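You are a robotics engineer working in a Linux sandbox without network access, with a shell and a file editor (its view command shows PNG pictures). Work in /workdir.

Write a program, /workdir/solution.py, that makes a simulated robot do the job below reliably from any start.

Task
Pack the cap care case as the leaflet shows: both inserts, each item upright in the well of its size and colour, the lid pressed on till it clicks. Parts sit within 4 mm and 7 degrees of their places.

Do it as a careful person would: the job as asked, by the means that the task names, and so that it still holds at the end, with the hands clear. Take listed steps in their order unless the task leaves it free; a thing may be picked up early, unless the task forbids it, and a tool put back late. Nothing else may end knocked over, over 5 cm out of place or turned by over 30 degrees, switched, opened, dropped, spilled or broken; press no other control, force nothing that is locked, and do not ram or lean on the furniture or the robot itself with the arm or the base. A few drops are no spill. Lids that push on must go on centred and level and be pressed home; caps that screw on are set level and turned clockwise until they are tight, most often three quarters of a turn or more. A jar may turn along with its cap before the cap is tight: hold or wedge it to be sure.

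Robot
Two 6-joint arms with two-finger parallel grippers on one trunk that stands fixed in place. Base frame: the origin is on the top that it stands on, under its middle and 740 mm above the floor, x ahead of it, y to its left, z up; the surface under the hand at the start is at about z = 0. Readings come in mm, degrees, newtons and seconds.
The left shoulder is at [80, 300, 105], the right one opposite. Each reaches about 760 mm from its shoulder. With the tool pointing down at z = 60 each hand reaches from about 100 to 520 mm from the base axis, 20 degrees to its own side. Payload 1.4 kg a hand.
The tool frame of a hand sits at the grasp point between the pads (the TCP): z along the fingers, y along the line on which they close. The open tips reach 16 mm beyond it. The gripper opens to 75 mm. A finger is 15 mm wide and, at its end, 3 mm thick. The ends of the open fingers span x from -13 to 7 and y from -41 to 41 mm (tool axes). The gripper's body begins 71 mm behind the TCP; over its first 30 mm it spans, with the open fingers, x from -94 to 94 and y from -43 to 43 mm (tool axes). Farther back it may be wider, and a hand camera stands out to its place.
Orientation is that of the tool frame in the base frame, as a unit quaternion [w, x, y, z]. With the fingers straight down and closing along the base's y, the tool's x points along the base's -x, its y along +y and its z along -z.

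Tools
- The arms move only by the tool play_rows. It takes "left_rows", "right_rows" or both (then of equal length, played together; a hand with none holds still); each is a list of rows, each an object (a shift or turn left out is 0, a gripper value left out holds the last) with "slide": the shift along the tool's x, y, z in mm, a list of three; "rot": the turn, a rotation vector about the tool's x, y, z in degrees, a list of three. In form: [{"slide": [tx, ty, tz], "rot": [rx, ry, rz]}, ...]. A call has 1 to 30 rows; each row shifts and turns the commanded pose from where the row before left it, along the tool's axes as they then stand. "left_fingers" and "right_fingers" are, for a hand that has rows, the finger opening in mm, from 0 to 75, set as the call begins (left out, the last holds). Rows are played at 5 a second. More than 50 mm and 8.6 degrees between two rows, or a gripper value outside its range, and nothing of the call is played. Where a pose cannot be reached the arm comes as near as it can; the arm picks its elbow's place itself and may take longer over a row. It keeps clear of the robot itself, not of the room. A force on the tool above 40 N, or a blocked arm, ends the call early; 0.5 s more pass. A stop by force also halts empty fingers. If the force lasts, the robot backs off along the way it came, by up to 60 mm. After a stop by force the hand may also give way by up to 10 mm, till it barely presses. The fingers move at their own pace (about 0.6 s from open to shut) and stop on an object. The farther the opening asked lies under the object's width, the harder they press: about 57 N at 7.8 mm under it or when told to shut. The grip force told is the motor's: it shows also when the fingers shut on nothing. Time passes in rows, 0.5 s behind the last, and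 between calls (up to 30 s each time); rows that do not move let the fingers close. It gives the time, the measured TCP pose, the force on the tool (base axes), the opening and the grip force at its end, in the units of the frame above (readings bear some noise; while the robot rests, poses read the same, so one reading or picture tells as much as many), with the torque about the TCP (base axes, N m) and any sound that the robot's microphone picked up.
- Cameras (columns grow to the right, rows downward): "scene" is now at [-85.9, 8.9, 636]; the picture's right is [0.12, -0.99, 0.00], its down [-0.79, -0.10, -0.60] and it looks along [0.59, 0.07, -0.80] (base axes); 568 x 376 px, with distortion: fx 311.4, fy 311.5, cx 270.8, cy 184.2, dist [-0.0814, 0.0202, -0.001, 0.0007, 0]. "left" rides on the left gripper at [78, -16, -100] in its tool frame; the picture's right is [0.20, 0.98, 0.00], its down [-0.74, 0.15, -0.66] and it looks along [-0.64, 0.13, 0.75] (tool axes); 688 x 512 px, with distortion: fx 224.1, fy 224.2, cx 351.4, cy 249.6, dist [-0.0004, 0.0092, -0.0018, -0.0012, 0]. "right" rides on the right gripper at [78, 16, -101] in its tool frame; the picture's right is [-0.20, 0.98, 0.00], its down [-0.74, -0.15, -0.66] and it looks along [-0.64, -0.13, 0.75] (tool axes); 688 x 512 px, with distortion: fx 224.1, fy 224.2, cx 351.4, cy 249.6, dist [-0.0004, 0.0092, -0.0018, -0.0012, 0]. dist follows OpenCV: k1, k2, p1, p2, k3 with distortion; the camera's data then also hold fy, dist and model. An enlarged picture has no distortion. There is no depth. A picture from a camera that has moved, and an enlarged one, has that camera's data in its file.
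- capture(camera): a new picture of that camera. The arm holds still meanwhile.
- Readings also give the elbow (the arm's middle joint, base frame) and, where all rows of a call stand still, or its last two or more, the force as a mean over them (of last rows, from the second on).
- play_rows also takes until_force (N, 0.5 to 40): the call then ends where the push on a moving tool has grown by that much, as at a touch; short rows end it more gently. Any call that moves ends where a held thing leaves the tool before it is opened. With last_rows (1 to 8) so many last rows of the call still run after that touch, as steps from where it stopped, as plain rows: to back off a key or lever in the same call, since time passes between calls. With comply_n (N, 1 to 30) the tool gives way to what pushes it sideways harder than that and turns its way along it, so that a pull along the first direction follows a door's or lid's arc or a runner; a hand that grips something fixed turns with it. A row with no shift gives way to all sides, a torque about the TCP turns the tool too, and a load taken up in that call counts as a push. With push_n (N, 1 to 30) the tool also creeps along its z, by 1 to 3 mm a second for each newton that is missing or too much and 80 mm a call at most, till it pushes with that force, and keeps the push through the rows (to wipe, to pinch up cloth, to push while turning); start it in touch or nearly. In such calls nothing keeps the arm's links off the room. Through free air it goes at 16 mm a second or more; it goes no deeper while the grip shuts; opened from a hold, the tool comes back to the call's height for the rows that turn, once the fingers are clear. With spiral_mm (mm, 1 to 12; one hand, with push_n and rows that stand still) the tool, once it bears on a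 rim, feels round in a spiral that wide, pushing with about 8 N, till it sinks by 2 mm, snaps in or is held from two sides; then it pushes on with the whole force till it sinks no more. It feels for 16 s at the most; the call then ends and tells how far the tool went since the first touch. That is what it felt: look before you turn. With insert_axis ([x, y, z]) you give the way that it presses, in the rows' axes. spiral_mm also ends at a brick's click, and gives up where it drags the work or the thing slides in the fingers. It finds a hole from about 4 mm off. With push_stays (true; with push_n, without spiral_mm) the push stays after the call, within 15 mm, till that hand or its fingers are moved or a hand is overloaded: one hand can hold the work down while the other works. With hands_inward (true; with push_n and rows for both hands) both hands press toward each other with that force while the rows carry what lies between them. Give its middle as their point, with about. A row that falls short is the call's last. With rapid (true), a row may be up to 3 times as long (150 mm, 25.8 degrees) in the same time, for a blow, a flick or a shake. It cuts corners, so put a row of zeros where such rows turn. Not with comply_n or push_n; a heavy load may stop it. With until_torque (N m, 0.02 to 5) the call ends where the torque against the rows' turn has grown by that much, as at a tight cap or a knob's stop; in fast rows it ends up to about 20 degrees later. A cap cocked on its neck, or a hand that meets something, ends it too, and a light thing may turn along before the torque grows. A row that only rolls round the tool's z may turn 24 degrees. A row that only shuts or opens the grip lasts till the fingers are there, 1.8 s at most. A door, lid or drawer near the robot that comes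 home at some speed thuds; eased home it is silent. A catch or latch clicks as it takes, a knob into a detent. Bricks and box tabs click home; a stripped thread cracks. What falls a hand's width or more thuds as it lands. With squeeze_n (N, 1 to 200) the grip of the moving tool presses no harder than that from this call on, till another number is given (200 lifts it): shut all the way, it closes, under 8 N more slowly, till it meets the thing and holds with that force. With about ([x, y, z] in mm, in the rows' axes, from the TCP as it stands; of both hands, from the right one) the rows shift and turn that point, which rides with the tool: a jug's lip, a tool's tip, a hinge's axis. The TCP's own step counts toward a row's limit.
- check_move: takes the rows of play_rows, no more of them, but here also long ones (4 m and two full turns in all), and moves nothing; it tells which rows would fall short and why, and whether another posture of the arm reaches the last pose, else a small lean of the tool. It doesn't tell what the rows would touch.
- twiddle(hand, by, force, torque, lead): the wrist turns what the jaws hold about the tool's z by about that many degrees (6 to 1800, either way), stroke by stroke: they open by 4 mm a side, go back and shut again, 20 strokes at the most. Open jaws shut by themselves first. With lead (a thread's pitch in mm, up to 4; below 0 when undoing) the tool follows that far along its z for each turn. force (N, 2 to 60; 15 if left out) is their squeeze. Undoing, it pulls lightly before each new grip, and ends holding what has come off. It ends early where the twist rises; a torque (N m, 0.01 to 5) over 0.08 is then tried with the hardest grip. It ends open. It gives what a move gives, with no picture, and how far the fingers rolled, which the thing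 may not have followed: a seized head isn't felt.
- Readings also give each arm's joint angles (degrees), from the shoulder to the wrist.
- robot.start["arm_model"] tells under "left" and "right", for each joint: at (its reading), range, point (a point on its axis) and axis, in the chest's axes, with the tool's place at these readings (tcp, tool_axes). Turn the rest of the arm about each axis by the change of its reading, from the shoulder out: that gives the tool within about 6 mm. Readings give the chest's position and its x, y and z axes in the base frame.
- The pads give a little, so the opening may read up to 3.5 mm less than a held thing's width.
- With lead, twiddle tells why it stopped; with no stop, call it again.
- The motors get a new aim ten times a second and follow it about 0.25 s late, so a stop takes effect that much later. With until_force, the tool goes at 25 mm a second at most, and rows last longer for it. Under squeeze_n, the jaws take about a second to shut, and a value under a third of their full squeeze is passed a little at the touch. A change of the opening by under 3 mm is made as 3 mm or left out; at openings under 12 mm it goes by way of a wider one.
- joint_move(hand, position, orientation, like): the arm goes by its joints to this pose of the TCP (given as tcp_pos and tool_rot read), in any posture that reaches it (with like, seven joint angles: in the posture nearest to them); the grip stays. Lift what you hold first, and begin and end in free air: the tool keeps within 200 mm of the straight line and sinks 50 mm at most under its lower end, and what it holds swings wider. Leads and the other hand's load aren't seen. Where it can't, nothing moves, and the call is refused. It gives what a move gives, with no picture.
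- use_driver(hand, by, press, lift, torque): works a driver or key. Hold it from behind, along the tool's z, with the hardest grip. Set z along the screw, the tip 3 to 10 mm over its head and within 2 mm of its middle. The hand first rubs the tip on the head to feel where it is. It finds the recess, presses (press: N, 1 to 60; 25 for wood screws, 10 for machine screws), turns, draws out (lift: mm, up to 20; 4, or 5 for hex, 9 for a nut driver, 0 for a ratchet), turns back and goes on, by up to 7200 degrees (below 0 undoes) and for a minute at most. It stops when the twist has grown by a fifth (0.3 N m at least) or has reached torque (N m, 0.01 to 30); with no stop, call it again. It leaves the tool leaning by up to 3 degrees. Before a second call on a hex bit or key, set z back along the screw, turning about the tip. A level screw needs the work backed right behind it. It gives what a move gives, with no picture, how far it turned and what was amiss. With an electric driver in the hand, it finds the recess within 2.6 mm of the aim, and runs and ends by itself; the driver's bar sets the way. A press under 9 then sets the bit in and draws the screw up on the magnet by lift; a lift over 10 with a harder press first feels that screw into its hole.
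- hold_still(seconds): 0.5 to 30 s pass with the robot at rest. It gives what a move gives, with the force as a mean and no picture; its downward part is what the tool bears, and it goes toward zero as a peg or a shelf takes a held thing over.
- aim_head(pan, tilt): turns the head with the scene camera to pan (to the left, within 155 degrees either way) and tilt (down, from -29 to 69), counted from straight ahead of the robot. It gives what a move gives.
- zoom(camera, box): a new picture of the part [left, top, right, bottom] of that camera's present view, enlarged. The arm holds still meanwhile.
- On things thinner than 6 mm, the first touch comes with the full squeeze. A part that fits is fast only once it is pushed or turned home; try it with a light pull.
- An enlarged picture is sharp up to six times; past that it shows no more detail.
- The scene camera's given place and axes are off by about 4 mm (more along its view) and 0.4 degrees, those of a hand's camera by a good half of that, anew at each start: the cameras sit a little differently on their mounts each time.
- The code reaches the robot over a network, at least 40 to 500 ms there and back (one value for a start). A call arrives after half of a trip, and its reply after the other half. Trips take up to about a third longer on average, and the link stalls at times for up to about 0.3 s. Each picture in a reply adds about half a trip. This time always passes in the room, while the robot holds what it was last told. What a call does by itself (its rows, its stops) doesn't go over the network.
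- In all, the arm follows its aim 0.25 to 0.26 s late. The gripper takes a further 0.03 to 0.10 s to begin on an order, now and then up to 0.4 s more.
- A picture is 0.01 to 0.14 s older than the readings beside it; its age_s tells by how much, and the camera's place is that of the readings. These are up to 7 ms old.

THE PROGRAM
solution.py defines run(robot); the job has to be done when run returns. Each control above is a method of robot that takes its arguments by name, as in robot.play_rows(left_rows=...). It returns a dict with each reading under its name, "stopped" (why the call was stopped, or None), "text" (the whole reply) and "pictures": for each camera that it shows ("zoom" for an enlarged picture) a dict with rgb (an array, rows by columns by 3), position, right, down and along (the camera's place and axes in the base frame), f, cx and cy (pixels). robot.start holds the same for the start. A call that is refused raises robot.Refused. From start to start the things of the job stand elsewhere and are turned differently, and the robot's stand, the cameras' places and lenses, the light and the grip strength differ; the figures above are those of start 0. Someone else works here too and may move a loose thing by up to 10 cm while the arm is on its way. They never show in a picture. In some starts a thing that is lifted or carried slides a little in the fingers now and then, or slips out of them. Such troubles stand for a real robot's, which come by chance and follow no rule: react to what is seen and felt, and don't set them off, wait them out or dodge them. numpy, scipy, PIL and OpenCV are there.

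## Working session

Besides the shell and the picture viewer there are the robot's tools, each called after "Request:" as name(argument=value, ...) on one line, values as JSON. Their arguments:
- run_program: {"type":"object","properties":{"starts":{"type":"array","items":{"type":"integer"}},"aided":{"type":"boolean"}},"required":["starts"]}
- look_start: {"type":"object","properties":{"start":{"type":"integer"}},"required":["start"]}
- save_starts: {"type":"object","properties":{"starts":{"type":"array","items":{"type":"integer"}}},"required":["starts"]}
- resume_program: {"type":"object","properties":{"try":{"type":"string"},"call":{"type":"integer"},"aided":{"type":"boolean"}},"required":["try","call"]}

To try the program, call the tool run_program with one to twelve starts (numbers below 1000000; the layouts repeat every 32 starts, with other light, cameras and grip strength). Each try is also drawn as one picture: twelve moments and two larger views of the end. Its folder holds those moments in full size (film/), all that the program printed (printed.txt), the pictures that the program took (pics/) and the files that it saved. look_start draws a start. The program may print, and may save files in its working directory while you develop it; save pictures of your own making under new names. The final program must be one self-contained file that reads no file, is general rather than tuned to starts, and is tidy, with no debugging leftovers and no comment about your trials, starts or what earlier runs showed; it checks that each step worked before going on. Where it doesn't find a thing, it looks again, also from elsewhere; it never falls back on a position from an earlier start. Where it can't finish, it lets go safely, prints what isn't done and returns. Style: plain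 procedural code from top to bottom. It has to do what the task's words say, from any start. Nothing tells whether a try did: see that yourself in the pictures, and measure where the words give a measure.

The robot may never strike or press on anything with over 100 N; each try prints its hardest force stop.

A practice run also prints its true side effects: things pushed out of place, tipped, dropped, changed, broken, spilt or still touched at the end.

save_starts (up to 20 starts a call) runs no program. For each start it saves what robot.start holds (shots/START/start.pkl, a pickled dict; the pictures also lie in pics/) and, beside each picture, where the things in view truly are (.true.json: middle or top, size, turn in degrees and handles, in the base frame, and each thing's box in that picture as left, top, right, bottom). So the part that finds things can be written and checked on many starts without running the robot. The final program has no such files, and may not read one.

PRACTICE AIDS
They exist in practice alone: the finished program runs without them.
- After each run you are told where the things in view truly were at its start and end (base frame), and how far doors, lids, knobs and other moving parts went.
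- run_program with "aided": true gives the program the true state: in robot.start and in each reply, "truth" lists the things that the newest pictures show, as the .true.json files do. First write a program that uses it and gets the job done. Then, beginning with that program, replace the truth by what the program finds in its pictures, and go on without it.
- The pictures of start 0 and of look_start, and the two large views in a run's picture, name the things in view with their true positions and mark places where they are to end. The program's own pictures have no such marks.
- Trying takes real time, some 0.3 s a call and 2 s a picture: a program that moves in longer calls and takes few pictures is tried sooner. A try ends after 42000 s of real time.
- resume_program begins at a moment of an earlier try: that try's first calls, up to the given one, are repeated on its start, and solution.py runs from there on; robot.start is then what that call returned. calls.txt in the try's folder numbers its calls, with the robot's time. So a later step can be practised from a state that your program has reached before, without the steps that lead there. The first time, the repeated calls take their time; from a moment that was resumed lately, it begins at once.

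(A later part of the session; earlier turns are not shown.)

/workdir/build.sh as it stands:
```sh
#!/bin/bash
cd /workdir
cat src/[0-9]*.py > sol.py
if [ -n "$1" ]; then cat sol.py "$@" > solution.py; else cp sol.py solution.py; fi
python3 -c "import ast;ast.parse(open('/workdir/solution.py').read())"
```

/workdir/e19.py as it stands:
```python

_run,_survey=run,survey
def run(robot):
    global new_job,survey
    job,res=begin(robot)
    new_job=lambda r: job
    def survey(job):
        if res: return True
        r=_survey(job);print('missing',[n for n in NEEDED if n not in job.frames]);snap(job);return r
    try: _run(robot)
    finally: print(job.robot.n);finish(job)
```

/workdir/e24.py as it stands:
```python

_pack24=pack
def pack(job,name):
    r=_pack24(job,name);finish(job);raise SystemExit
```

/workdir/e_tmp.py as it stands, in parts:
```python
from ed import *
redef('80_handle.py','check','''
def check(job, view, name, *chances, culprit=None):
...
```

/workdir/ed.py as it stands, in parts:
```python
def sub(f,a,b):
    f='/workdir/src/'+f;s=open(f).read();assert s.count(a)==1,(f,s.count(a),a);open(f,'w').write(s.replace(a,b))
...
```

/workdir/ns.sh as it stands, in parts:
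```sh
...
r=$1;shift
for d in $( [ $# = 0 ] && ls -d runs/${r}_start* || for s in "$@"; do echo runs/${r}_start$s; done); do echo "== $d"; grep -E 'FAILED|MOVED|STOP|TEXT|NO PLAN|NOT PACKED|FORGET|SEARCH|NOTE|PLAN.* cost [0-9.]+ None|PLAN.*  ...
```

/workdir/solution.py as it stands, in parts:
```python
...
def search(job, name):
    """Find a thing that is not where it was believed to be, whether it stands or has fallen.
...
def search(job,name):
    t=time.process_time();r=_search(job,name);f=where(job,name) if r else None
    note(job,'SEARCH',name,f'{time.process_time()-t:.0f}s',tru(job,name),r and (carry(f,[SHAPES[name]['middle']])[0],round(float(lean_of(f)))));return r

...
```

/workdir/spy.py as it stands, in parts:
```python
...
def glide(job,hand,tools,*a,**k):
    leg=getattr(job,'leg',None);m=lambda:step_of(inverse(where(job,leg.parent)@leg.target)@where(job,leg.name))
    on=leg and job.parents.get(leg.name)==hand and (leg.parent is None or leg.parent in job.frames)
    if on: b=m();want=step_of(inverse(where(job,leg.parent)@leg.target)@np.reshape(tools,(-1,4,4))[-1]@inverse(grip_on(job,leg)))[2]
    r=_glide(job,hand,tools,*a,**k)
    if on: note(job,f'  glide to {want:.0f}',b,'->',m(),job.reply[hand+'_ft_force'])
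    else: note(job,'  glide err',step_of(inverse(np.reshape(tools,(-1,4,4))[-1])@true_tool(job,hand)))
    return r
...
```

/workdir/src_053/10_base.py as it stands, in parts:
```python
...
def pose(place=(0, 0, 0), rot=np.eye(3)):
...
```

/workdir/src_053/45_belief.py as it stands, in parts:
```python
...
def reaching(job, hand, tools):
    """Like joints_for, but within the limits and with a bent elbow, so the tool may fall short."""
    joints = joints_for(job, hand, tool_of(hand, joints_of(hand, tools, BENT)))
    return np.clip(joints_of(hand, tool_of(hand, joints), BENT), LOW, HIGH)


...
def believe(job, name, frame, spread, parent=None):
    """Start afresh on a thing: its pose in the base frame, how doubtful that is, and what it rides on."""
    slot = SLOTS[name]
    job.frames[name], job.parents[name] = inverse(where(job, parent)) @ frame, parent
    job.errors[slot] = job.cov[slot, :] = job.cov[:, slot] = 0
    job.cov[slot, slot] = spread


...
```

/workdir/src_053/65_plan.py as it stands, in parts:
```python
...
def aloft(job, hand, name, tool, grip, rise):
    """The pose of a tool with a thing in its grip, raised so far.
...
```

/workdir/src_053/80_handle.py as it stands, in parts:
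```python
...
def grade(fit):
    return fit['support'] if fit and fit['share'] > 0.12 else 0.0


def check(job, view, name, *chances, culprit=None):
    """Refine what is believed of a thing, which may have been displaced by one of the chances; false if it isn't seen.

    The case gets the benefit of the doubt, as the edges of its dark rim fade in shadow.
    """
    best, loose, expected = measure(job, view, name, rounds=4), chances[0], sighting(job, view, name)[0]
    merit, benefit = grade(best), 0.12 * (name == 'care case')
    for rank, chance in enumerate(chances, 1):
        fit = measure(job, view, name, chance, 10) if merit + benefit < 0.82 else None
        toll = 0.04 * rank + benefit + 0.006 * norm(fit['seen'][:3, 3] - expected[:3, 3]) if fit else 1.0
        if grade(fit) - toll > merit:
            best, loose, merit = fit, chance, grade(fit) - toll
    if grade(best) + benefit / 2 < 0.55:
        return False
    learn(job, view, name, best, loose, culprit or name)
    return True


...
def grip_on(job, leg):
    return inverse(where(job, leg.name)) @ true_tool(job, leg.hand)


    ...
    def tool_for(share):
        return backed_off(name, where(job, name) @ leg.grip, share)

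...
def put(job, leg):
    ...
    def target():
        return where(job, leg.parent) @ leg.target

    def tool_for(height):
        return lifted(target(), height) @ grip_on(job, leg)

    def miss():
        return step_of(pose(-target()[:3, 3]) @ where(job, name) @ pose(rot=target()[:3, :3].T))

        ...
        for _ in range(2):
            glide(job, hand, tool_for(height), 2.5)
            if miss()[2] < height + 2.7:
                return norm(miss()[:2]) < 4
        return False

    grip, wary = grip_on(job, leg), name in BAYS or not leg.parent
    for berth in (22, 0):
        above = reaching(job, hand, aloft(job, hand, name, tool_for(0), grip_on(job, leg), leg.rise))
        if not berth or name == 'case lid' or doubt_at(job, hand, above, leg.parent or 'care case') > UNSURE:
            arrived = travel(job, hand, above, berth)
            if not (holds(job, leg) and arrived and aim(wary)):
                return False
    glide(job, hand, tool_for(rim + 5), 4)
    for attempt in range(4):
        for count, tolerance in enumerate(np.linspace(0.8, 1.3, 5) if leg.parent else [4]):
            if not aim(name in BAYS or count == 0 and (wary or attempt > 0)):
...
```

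```bash
cd /workdir && cp -r src src_054 && cat > t.py <<'E'
from ed import *
sub('80_handle.py',"grade(best), 0.12 * (name == 'care case')","grade(best), 0.24 * (name == 'care case')")
sub('80_handle.py',"grade(best) + benefit / 2 < 0.55","grade(best) + benefit / 4 < 0.55")
sub('80_handle.py',"""    def miss():
""","""    def overhead():
        return aloft(job, hand, name, tool_for(0), grip_on(job, leg), leg.rise)

    def miss():
""")
sub('80_handle.py',"above = reaching(job, hand, aloft(job, hand, name, tool_for(0), grip_on(job, leg), leg.rise))","above = reaching(job, hand, overhead())")
sub('80_handle.py',"""    else:
        return False
    believe(job, name, target()""","""    else:
        glide(job, hand, [tool_for(rim + 7), overhead()], 4)
        return False
    believe(job, name, target()""")
E
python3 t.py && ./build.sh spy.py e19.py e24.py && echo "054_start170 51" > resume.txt
```

```text
(no output)
```

Request:
resume_program(try="054_start170", call=51, aided=true)

```text
start 170: the program ran to its end; ended at 176 s after 40 calls; force stops 0; side effects: none; picture: runs/055_start170/film.png
truly, at the start (base frame, mm): care case middle [377.0, 152.0, 16.0], turned 103.0 degrees; grey insert middle [565.0, -138.0, 21.0], turned -89.0 degrees; wash bottle middle [139.0, 95.0, 39.0], turned -80.0 degrees; rinse bottle middle [434.0, 375.0, 39.0], turned 35.0 degrees; proofer bottle middle [253.0, 533.0, 39.0], turned -20.0 degrees; wax jar middle [142.0, 157.0, 22.0], turned 70.0 degrees; paste jar middle [189.0, 337.0, 22.0], turned 92.0 degrees; balm jar middle [354.0, 518.0, 22.0], turned -67.0 degrees; green insert middle [546.0, -335.0, 21.0], turned -83.0 degrees; red fabric pen middle [292.0, -119.0, 44.0], turned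 -73.0 degrees; black fabric pen middle [305.0, -162.0, 44.0], turned -73.0 degrees; purple fabric pen middle [319.0, -205.0, 44.0], turned -73.0 degrees; teal fabric pen middle [332.0, -248.0, 44.0], turned -73.0 degrees; suede eraser middle [192.0, 61.0, 22.0], turned 63.0 degrees; sweatband tape middle [140.0, -17.0, 21.0], turned -163.0 degrees; felt brush middle [227.0, -243.0, 22.0], turned -180.0 degrees
truly, at the end (base frame, mm): care case middle [377.0, 152.0, 16.0], turned 103.0 degrees; grey insert middle [565.0, -138.0, 21.0], turned -89.0 degrees; wash bottle middle [139.0, 95.0, 39.0], turned -80.0 degrees; rinse bottle middle [434.0, 375.0, 39.0], turned 35.0 degrees; proofer bottle middle [253.0, 533.0, 39.0], turned -20.0 degrees; wax jar middle [142.0, 157.0, 22.0], turned 70.0 degrees; paste jar middle [189.0, 337.0, 22.0], turned 92.0 degrees; balm jar middle [354.0, 518.0, 22.0], turned -67.0 degrees; green insert middle [361.0, 225.0, 27.0], turned 103.0 degrees; red fabric pen middle [292.0, -119.0, 44.0], turned -73.0 degrees; suede eraser middle [192.0, 61.0, 22.0], turned 63.0 degrees; sweatband tape middle [140.0, -17.0, 21.0], turned -163.0 degrees; stain soap middle [73.0, -165.0, 22.0], turned -101.0 degrees; case lid middle [528.0, 627.0, 47.0], turned 93.0 degrees; cap care case leaflet middle [628.0, 167.0, 133.0], turned -89.0 degrees; pen block middle [312.0, -184.0, 12.0], turned -73.0 degrees
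91
```

```bash
cd /workdir && diff -r src_054 src; sed -E 's/\.0([],) ])/\1/g; s/ +/ /g; s/None//g' runs/055_start170/notes.txt | grep -v -i 'check ' | cut -c1-170 | head -30; ls runs | tail -3
```

```text
diff -r src_054/80_handle.py src/80_handle.py
27c27
<     merit, benefit = grade(best), 0.12 * (name == 'care case')
---
>     merit, benefit = grade(best), 0.24 * (name == 'care case')
33c33
<     if grade(best) + benefit / 2 < 0.55:
---
>     if grade(best) + benefit / 4 < 0.55:
204a205,207
>     def overhead():
>         return aloft(job, hand, name, tool_for(0), grip_on(job, leg), leg.rise)
> 
237c240
<         above = reaching(job, hand, aloft(job, hand, name, tool_for(0), grip_on(job, leg), leg.rise))
---
>         above = reaching(job, hand, overhead())
261a265
>         glide(job, hand, [tool_for(rim + 7), overhead()], 4)
[51] PLAN green insert right tilt 50 lean 0 w 32 cost 10.6 care case [74.5 -0. 6. ] 1s ([546, -335, 21], -83, 0) [ 545.8 -334.6 0.1]
[54] doubt 8.5
[58] glide err [ 1.1 -1.2 -0.3 0.1 -0. -0.2]
[60] glide err [-0.3 -0.2 -2.9 -0. 0.1 -0. ]
[62] glide err [ 2.2 -1. 2.8 0.3 -0. -0.1]
[63] take 31.3 ([546, -335, 40], -83, 0) [-0.7 -0.1 -1.3 0.1 -0.2 0.1]
[63] doubt 4.2
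[73] glide to 31 [-0.8 1.8 43.7 0.6 1.2 -0.4] -> [ 1.6 0.2 28.3 0.2 0. 0.2] [4, 5.7, 0.1]
[77] glide to 31 [ 2.1 1.5 27.8 0.2 0.2 0.3] -> [ 1.4 0.5 31.4 0. -0.2 0.3] [0.3, 1.3, 0]
[81] glide to 31 [ 2. 1.7 31.5 0. -0.1 0.3] -> [-0. -1. 30.6 -0.1 -0.1 0.1] [1.9, 1.9, -0.3]
[85] glide to 20 [ 0.4 -0.1 30.7 -0.1 0.1 0.1] -> [-0.9 0.6 18.4 0.5 -0.1 -0. ] [2, 2.5, -0.9]
[86] glide to 15 [-0.9 0.6 18.4 0.5 -0.1 -0. ] -> [-0.4 1. 15.1 0.5 -0.1 -0.1] [0.4, 0.1, -0.9]
[87] glide to -1 [-0.4 1. 15.1 0.5 -0.1 -0.1] -> [-0.4 0.5 2.2 0.1 0.1 -0.1] [0, 1.1, -0.2]
[88] glide to -1 [-0.4 0.5 2.2 0.1 0.1 -0.1] -> [0.1 0.8 1.9 0.2 0. 0. ] [-0.1, -0.9, 0.6]
[90] glide err [-1. -1.9 1.3 0.6 -0.5 -0.7]
[91] put ([361, 225, 27], 103, 0) [360.4 223.3 6.1]
[91] PACKED green insert ([361, 225, 27], 103, 0)
[91] snap
054_start158
054_start170
055_start170
```

```bash
cd /workdir && cat > e25.py <<'E'

_put25=put
BIASED=[]
def put(job,leg):
    if not BIASED and leg.parent=='care case':
        BIASED.append(1);leg.target=pose([0,5,0])@leg.target
    return _put25(job,leg)
E
./build.sh spy.py e19.py e25.py e24.py && echo "054_start170 51" > resume.txt
```

```text
(no output)
```

Request:
resume_program(try="054_start170", call=51, aided=true)

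```text
start 170: the program ran to its end; ended at 223 s after 68 calls; force stops 0; side effects: none; picture: runs/056_start170/film.png
truly, at the start (base frame, mm): care case middle [377.0, 152.0, 16.0], turned 103.0 degrees; grey insert middle [565.0, -138.0, 21.0], turned -89.0 degrees; wash bottle middle [139.0, 95.0, 39.0], turned -80.0 degrees; rinse bottle middle [434.0, 375.0, 39.0], turned 35.0 degrees; proofer bottle middle [253.0, 533.0, 39.0], turned -20.0 degrees; wax jar middle [142.0, 157.0, 22.0], turned 70.0 degrees; paste jar middle [189.0, 337.0, 22.0], turned 92.0 degrees; balm jar middle [354.0, 518.0, 22.0], turned -67.0 degrees; green insert middle [546.0, -335.0, 21.0], turned -83.0 degrees; red fabric pen middle [292.0, -119.0, 44.0], turned -73.0 degrees; black fabric pen middle [305.0, -162.0, 44.0], turned -73.0 degrees; purple fabric pen middle [319.0, -205.0, 44.0], turned -73.0 degrees; teal fabric pen middle [332.0, -248.0, 44.0], turned -73.0 degrees; suede eraser middle [192.0, 61.0, 22.0], turned 63.0 degrees; sweatband tape middle [140.0, -17.0, 21.0], turned -163.0 degrees; felt brush middle [227.0, -243.0, 22.0], turned -180.0 degrees
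truly, at the end (base frame, mm): care case middle [377.0, 151.0, 16.0], turned 103.0 degrees; grey insert middle [565.0, -138.0, 21.0], turned -89.0 degrees; wash bottle middle [139.0, 95.0, 39.0], turned -80.0 degrees; rinse bottle middle [434.0, 375.0, 39.0], turned 35.0 degrees; proofer bottle middle [253.0, 533.0, 39.0], turned -20.0 degrees; wax jar middle [142.0, 157.0, 22.0], turned 70.0 degrees; paste jar middle [189.0, 337.0, 22.0], turned 92.0 degrees; balm jar middle [354.0, 518.0, 22.0], turned -67.0 degrees; green insert middle [361.0, 225.0, 27.0], turned 103.0 degrees; red fabric pen middle [292.0, -119.0, 44.0], turned -73.0 degrees; black fabric pen middle [305.0, -162.0, 44.0], turned -73.0 degrees; purple fabric pen middle [319.0, -205.0, 44.0], turned -73.0 degrees; teal fabric pen middle [332.0, -248.0, 44.0], turned -73.0 degrees; suede eraser middle [192.0, 61.0, 22.0], turned 63.0 degrees; sweatband tape middle [140.0, -17.0, 21.0], turned -163.0 degrees; felt brush middle [227.0, -243.0, 22.0], turned -180.0 degrees
119
```

```bash
cd /workdir && sed -E 's/\.0([],) ])/\1/g; s/ +/ /g; s/None//g' runs/056_start170/notes.txt | grep -v -i -E 'check |glide err|doubt|glide to 31' | cut -c1-150 | head -50
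```

```text
[51] PLAN green insert right tilt 50 lean 0 w 32 cost 10.6 care case [74.5 -0. 6. ] 1s ([546, -335, 21], -83, 0) [ 545.8 -334.6 0.1]
[64] take 31.3 ([548, -335, 38], -83, 0) [-0.8 -0.1 -1.9 -0.1 -0.3 0.2]
[86] glide to 20 [-0.2 0.8 31.8 0.1 -0.1 -0. ] -> [ 0.1 -2.5 22.2 -0.2 -0.4 -0. ] [-0.7, 0.6, -0.7]
[87] glide to 15 [ 0.1 -2.5 22.2 -0.2 -0.4 -0. ] -> [-0.3 -1.3 13. -0.2 0. 0.1] [1.8, 1.6, -0.9]
[88] glide to -1 [-0.3 -1.3 13. -0.2 0. 0.1] -> [ 0.5 -1. 3.1 -0.2 -0.4 -0. ] [3, 2.7, 1.6]
[89] glide to -1 [ 0.5 -1. 3.1 -0.2 -0.4 -0. ] -> [ 1. -0.6 2.1 -0.2 -0.3 0. ] [-0.6, -2.8, -1.1]
[92] put ([360, 224, 27], 103, 0) [356.1 222.5 6.1]
[92] PLAN green insert left tilt -0 lean 0 w 12 cost 0.1 care case [74.5 0. 6. ] 0s ([360, 224, 27], 103, 0) [356.1 222.5 6.1]
[105] take 11.5 ([360, 224, 63], 103, 1) [-0.2 0.5 1.4 -0.3 0. 0.3]
[114] glide to 20 [ 0.6 0.3 32.9 0.1 -0.3 -0.1] -> [ 0.4 1.5 21.8 0.2 0.1 0.1] [1.1, -0.7, 0.4]
[115] glide to 15 [ 0.4 1.5 21.8 0.2 0.1 0.1] -> [ 0.8 1. 13.8 0.1 0.3 0.2] [-0.2, 0, 0.1]
[116] glide to -1 [ 0.8 1. 13.8 0.1 0.3 0.2] -> [0.2 1.3 1.2 0.3 0. 0.1] [-2, -0.1, 0.6]
[119] put ([361, 225, 27], 103, 0) [359.9 223.1 6.1]
[119] PACKED green insert ([361, 225, 27], 103, 0)
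[119] snap
```

```bash
cd /workdir && sed -i 's/pose(\[0,5,0\])/pose([0,-5,0])/' e25.py && ./build.sh spy.py e19.py e25.py e24.py && echo "054_start170 51" > resume.txt
```

```text
(no output)
```

Request:
resume_program(try="054_start170", call=51, aided=true)

```text
start 170: the program ran to its end; ended at 351 s after 160 calls; force stops 0; side effects: none; picture: runs/057_start170/film.png
truly, at the start (base frame, mm): care case middle [377.0, 152.0, 16.0], turned 103.0 degrees; grey insert middle [565.0, -138.0, 21.0], turned -89.0 degrees; wash bottle middle [139.0, 95.0, 39.0], turned -80.0 degrees; rinse bottle middle [434.0, 375.0, 39.0], turned 35.0 degrees; proofer bottle middle [253.0, 533.0, 39.0], turned -20.0 degrees; wax jar middle [142.0, 157.0, 22.0], turned 70.0 degrees; paste jar middle [189.0, 337.0, 22.0], turned 92.0 degrees; balm jar middle [354.0, 518.0, 22.0], turned -67.0 degrees; green insert middle [546.0, -335.0, 21.0], turned -83.0 degrees; red fabric pen middle [292.0, -119.0, 44.0], turned -73.0 degrees; black fabric pen middle [305.0, -162.0, 44.0], turned -73.0 degrees; purple fabric pen middle [319.0, -205.0, 44.0], turned -73.0 degrees; teal fabric pen middle [332.0, -248.0, 44.0], turned -73.0 degrees; suede eraser middle [192.0, 61.0, 22.0], turned 63.0 degrees; sweatband tape middle [140.0, -17.0, 21.0], turned -163.0 degrees; felt brush middle [227.0, -243.0, 22.0], turned -180.0 degrees
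truly, at the end (base frame, mm): care case middle [378.0, 152.0, 16.0], turned 103.0 degrees; grey insert middle [565.0, -138.0, 21.0], turned -89.0 degrees; wash bottle middle [139.0, 95.0, 39.0], turned -80.0 degrees; rinse bottle middle [434.0, 375.0, 39.0], turned 35.0 degrees; wax jar middle [142.0, 157.0, 22.0], turned 70.0 degrees; paste jar middle [189.0, 337.0, 22.0], turned 92.0 degrees; balm jar middle [354.0, 518.0, 22.0], turned -67.0 degrees; green insert middle [361.0, 224.0, 27.0], turned 103.0 degrees; red fabric pen middle [292.0, -119.0, 44.0], turned -73.0 degrees; black fabric pen middle [305.0, -162.0, 44.0], turned -73.0 degrees; purple fabric pen middle [319.0, -205.0, 44.0], turned -73.0 degrees; teal fabric pen middle [332.0, -248.0, 44.0], turned -73.0 degrees; suede eraser middle [192.0, 61.0, 22.0], turned 63.0 degrees; sweatband tape middle [140.0, -17.0, 21.0], turned -163.0 degrees; felt brush middle [227.0, -243.0, 22.0], turned -180.0 degrees; stain soap middle [73.0, -165.0, 22.0], turned -101.0 degrees
211
```

```bash
cd /workdir && sed -E 's/\.0([],) ])/\1/g; s/ +/ /g; s/None//g' runs/057_start170/notes.txt | grep -v -i -E 'check |glide err|doubt|glide to 31' | cut -c1-150 | head -50
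```

```text
[51] PLAN green insert right tilt 50 lean 0 w 32 cost 10.6 care case [74.5 -0. 6. ] 1s ([546, -335, 21], -83, 0) [ 545.8 -334.6 0.1]
[63] take 31.3 ([545, -334, 41], -83, 1) [ 0.8 -0.1 1. -0.1 -0.5 -0.1]
[89] glide to 20 [-0.7 0.5 30.5 0.2 0.1 -0. ] -> [ 1.9 -3.9 27.2 -0.7 -0.6 -0.1] [0.7, 0.2, 0.2]
[90] glide to 20 [ 1.9 -3.9 27.2 -0.7 -0.6 -0.1] -> [ 1.8 -2.7 26.5 -1.1 -1. -0. ] [-1.3, -2.2, 0.6]
[91] glide to 33 [ 1.8 -2.7 26.5 -1.1 -1. -0. ] -> [-0. -1.4 28.4 0.2 0.3 -0. ] [2.5, 4.2, 0.6]
[99] glide to 20 [ 0.5 -0.4 28.5 -0. -0.2 0.1] -> [ 0.1 -0.6 26.3 -0.6 -0.4 0.2] [-2.5, -4.1, -0.7]
[100] glide to 20 [ 0.1 -0.6 26.3 -0.6 -0.4 0.2] -> [ 0.4 -1. 26.1 -0.5 -0.3 0.2] [0.3, -0.2, 2.1]
[101] glide to 33 [ 0.4 -1. 26.1 -0.5 -0.3 0.2] -> [ 2. -0.6 28.4 0.1 -0.2 0.2] [6.1, 7.2, 3.1]
[109] glide to 20 [ 0.7 -0.1 28.6 0.1 -0. 0. ] -> [ 0.2 -0.9 26.6 -0.5 -0.3 0. ] [3.7, 4.1, 2.4]
[110] glide to 20 [ 0.2 -0.9 26.6 -0.5 -0.3 0. ] -> [ 0.7 -0.9 25.8 -0.5 -0.4 -0.1] [1.4, 1, 2.3]
[111] glide to 33 [ 0.7 -0.9 25.8 -0.5 -0.4 -0.1] -> [ 0.9 -0.5 27.5 0.1 0.1 -0. ] [-1.8, -2, -0.2]
[131] glide to 20 [ 0.1 1.3 29.2 0.3 0.1 -0. ] -> [-0.9 -1.8 26.5 -0.7 -0.2 0. ] [-0.6, -1, 1.4]
[132] glide to 20 [-0.9 -1.8 26.5 -0.7 -0.2 0. ] -> [ 0.3 -2.7 25.3 -1. -0.4 -0. ] [0.9, -0.1, 3.2]
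[133] glide to 33 [ 0.3 -2.7 25.3 -1. -0.4 -0. ] -> [ 2. -1.1 27.2 0.2 -0.1 0. ] [-6.1, -6, -1.6]
[134] glide to 43 [ 2. -1.1 27.2 0.2 -0.1 0. ] -> [-8.2 8.2 27.9 3. 2. -0.3] [-3.4, -3.1, -3.1]
[134] PUT FAILED ([361, 217, 52], 103, 4) [359.5 214.4 33.9]
[134] PLAN green insert right held tilt 50 lean 0 w 32 cost 5.1 care case [-74.5 -0. 6. ] 1s ([361, 217, 52], 103, 4) [359.5 214.4 33.9]
[143] glide to 20 [-0.3 -0.1 33.1 -0. 0.1 -0.1] -> [ 0.7 -4.5 26.3 -1.3 -0.9 0.2] [-0.8, 0.6, 0.5]
[144] glide to 20 [ 0.7 -4.5 26.3 -1.3 -0.9 0.2] -> [ 2. -4.1 25.4 -1.6 -0.9 0.2] [0.1, -0.3, 1.6]
[145] glide to 33 [ 2. -4.1 25.4 -1.6 -0.9 0.2] -> [-3.4 6.5 26.4 2.1 0.6 -0. ] [0.3, 0.5, -0.6]
[157] glide to 20 [ 0.6 0. 30.8 -0.1 -0.1 -0.2] -> [ 0.1 -2.7 25.9 -1.1 -0.4 0.3] [-1.6, -1.4, -0.4]
[158] glide to 20 [ 0.1 -2.7 25.9 -1.1 -0.4 0.3] -> [ 1.2 -3. 25.2 -1.2 -0.3 0.3] [-2.9, -2.5, 1.2]
[159] glide to 33 [ 1.2 -3. 25.2 -1.2 -0.3 0.3] -> [-1.4 5.1 24.6 1.7 0.6 -0.3] [-3.7, -3.4, -2.5]
[167] glide to 20 [ 0.2 0.7 28.5 0.7 0.4 -0.3] -> [-0.7 2.1 18.3 0.2 -0.1 -0. ] [1.3, 0.4, -0.9]
[168] glide to 15 [-0.7 2.1 18.3 0.2 -0.1 -0. ] -> [-0.8 2.4 16.6 0.4 -0.1 0.2] [-3.3, -2.7, -1.2]
[169] glide to -1 [-0.8 2.4 16.6 0.4 -0.1 0.2] -> [-0. 1.8 1.4 0.2 -0.2 0.1] [-1.7, -2.5, 1]
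[172] put ([396, 80, 27], 103, 0) [393.6 78.6 6. ]
[172] PLAN green insert left tilt 8 lean 0 w 12 cost 0.2 care case [74.5 -0. 6. ] 0s ([396, 80, 27], 103, 0) [393.6 78.6 6. ]
[185] take 11.5 ([394, 80, 62], 103, 1) [ 0.8 0.5 1.4 -0.2 -0.2 0. ]
[206] glide to 20 [-0.1 -0.8 29. -0. 0.1 -0.2] -> [-0. -0.1 22. 0. -0.1 -0.2] [-0.4, -0.4, 0.3]
[207] glide to 15 [-0. -0.1 22. 0. -0.1 -0.2] -> [ 0.3 0.8 13.9 0.1 0.1 0.2] [1.2, -0.3, 0.4]
[208] glide to -1 [ 0.3 0.8 13.9 0.1 0.1 0.2] -> [ 0.1 0.5 0.7 0.1 -0.2 0. ] [0.6, 0.1, 1.5]
[211] put ([361, 224, 27], 103, 0) [360.6 223. 6.6]
[211] PACKED green insert ([361, 224, 27], 103, 0)
[211] snap
```

```bash
cd /workdir && ./build.sh && cp -r src src_057 && cat > lint.py <<'E'
import ast,collections,re,builtins
s=open('solution.py').read();t=ast.parse(s)
print('lines',s.count('\n'),'long',[i for i,l in enumerate(s.split('\n'),1) if len(l)>120],'trailing',[i for i,l in enumerate(s.split('\n'),1) if l!=l.rstrip()])
loads=collections.Counter(n.id for n in ast.walk(t) if isinstance(n,ast.Name) and isinstance(n.ctx,ast.Load))
top=[]
for n in t.body:
    if isinstance(n,ast.FunctionDef): top.append(n.name)
    elif isinstance(n,(ast.Import,ast.ImportFrom)): top+=[(a.asname or a.name) for a in n.names]
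    else: top+=[x.id for x in ast.walk(n) if isinstance(x,ast.Name) and isinstance(x.ctx,ast.Store) and isinstance(n,ast.Assign) and any(x in ast.walk(g) for g in n.targets)]
print('unused top',[n for n in top if not loads[n]],'dups',[n for n,c in collections.Counter(top).items() if c>1])
for f in [n for n in t.body if isinstance(n,ast.FunctionDef)]:
    L={n.id for n in ast.walk(f) if isinstance(n,ast.Name) and isinstance(n.ctx,ast.Load)}
    S={n.id for n in ast.walk(f) if isinstance(n,ast.Name) and isinstance(n.ctx,ast.Store)}|{a.arg for a in ast.walk(f) if isinstance(a,ast.arg)}|{g.name for g in ast.walk(f) if isinstance(g,ast.FunctionDef) and g is not f}
    u=S-L-{'_'};und=L-S-set(top)-set(dir(builtins))
    if u or und: print(f.name,'unused',u,'undefined',und)
print([l.strip()[:100] for l in s.split('\n') if re.search(r'print\(|open\(|truth|pickle|\btrial\b|\brun \d|start \d|TODO|debug',l)])
print([l.strip()[-90:] for l in s.split('\n') if '#' in l and '-----' not in l])
E
python3 lint.py
```

```text
lines 2301 long [] trailing []
unused top [] dups []
run unused set() undefined {'refusal'}
['"""The elbow\'s angle as read or in truth, whichever is nearer to straight."""', 'def in_the_open(job, view, name):', 'fit = measure(job, view, name) if name in job.frames and in_the_open(job, view, name) else None', 'if in_the_open(job, closer, name) and not check(job, closer, name, doubt_of(where(job, name), 2, 2))', "print('The robot refused a call:', refusal)", "print('The case is packed and its lid has clicked home.')", "print('Not done:', ', '.join(unpacked + ['closing the lid']))"]
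['me: insert, x and y of the well, half sizes (a radius where the second is 0), colour, form', 'STRAIGHT, BENT, WELL_BENT = 14.0, 31.0, 44.0  # angles of the elbow', " to root: z in the tool's axes, x of its back edge, thickness. Its front edge is at x = 7.", 'GRAZING = 0.12  # a face seen flatter than this cosine mirrors what lies behind it', '#', "er holds the errors of the cameras' seats, of the arms' readings and of each thing's pose.", 'f six joints, sag of four, the seat of its base, play at the tool, the seat of its camera.', 'GAPE, SLIM, RELEASE = 16.0, 9.0, 7.0  # by how much the fingers open wider than a thing', 'b, name, doubt_of(last, 8, 8, 4, 25 * (name in ITEMS)))  # the hand missed it: it may lean']
```

```bash
cd /workdir && cat src/70_survey.py; grep -n '"""' solution.py | wc -l
```

```text
# ---------------------------------------------------------------- the first look round

OVERLOOKS = np.array([[0.0, -22, 96, 86, 90, 0], [45, -22, 96, 86, 100, -40], [-5, -10, 90, 84, 85, 75]])


def sweep(job, pans):
    """Views of the table from the head: for each pan, a far and a near one."""
    lens, views = job.lenses['scene'], []
    for pan in pans:
        job.robot.aim_head(pan=pan, tilt=58)
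        for shift in (-0.22, 0.22):
            views.append(enlarge(job, 'scene', [lens['cx'], lens['cy'] + shift * lens['f']], 620 / lens['f']))
        if abs(pan) < 30:
            views.append(look_all(job, 'scene'))
    return views


def spot(job, views, names):
    """Find those of the named things whose place is not known; first the plain ones, which may hide the others."""
    for least, name in itertools.product((CERTAIN, SURE), names):
        if name not in job.frames and (name in ITEMS or least == SURE):
            pens = [where(job, pen)[:3, 3] for pen in PENS if pen in job.frames]
            near = np.mean(pens, 0) if name == 'black fabric pen' and pens else None
            chosen = [view for view in views if ('dist' in view) == (name == 'care case') or view['camera'] in HANDS]
            sights = find(job, chosen, name, near, 130)
            sight = second_look(job, views[0]['camera'], name, sights) if least == SURE else best_of(sights)
            adopt(job, name, sight, least - 0.08 * (name in LARGE))
    if 'pen rack' not in job.frames and all(pen in job.frames for pen in PENS):
        places = np.array([where(job, pen)[:2, 3] for pen in PENS])
        along = np.linalg.svd(places - places.mean(0))[2][0]
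        frame = standing(*places.mean(0), np.degrees(np.arctan2(along[1], along[0])))
        believe(job, 'pen rack', frame, doubt_of(frame, 5, 3))


def survey(job):
    """Park the arms, find everything, and learn how the cameras and the arms are off. False if the case isn't found."""
    for hand in HANDS:
        joints = job.joints[hand]
        follow(job, hand, [np.array([joints[0], -10, 72, 80, 90, joints[5]]), np.array([0, -25, 80, 70, 90, 0]), PARK])
    views = sweep(job, (66, 22, -22, -66))
    spot(job, views, LARGE)
    find_walls(job, views)
    spot(job, views, SMALL)
    for hand, side in HANDS.items():
        if any(name not in job.frames for name in LARGE + SMALL) and travel(job, hand, ASIDE):
            more = sweep(job, (-85 * side, -55 * side, -20 * side))
            spot(job, more, LARGE + SMALL)
            views += more
    park(job, *HANDS)
    for name in LARGE[:4]:
        if name in job.frames:
            middle = carry(where(job, name), [SHAPES[name]['middle']])[0]
            views.append(look(job, 'scene', middle, SHAPES[name]['extent']))
    for view in views:
        if 'dist' not in view:
            observe(job, view, NEEDED + ['pen rack'])
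    find_walls(job, views)
    job.bare = wood_map(job, views, table_grid(10))
    if 'care case' not in job.frames:
        return False
    votes = sum(label_side(job, view) for view in views)
    for hand in HANDS:
        known = False
        for joints in OVERLOOKS:
            if travel(job, hand, joints):
                view = look_all(job, hand)
                known |= bool(observe(job, view, NEEDED, 0.58))
                if known:
                    spot(job, [view], LARGE + SMALL)
                    votes += label_side(job, view)
    if votes < 0:
        turn_round(job, 'care case')
    return True


142
```

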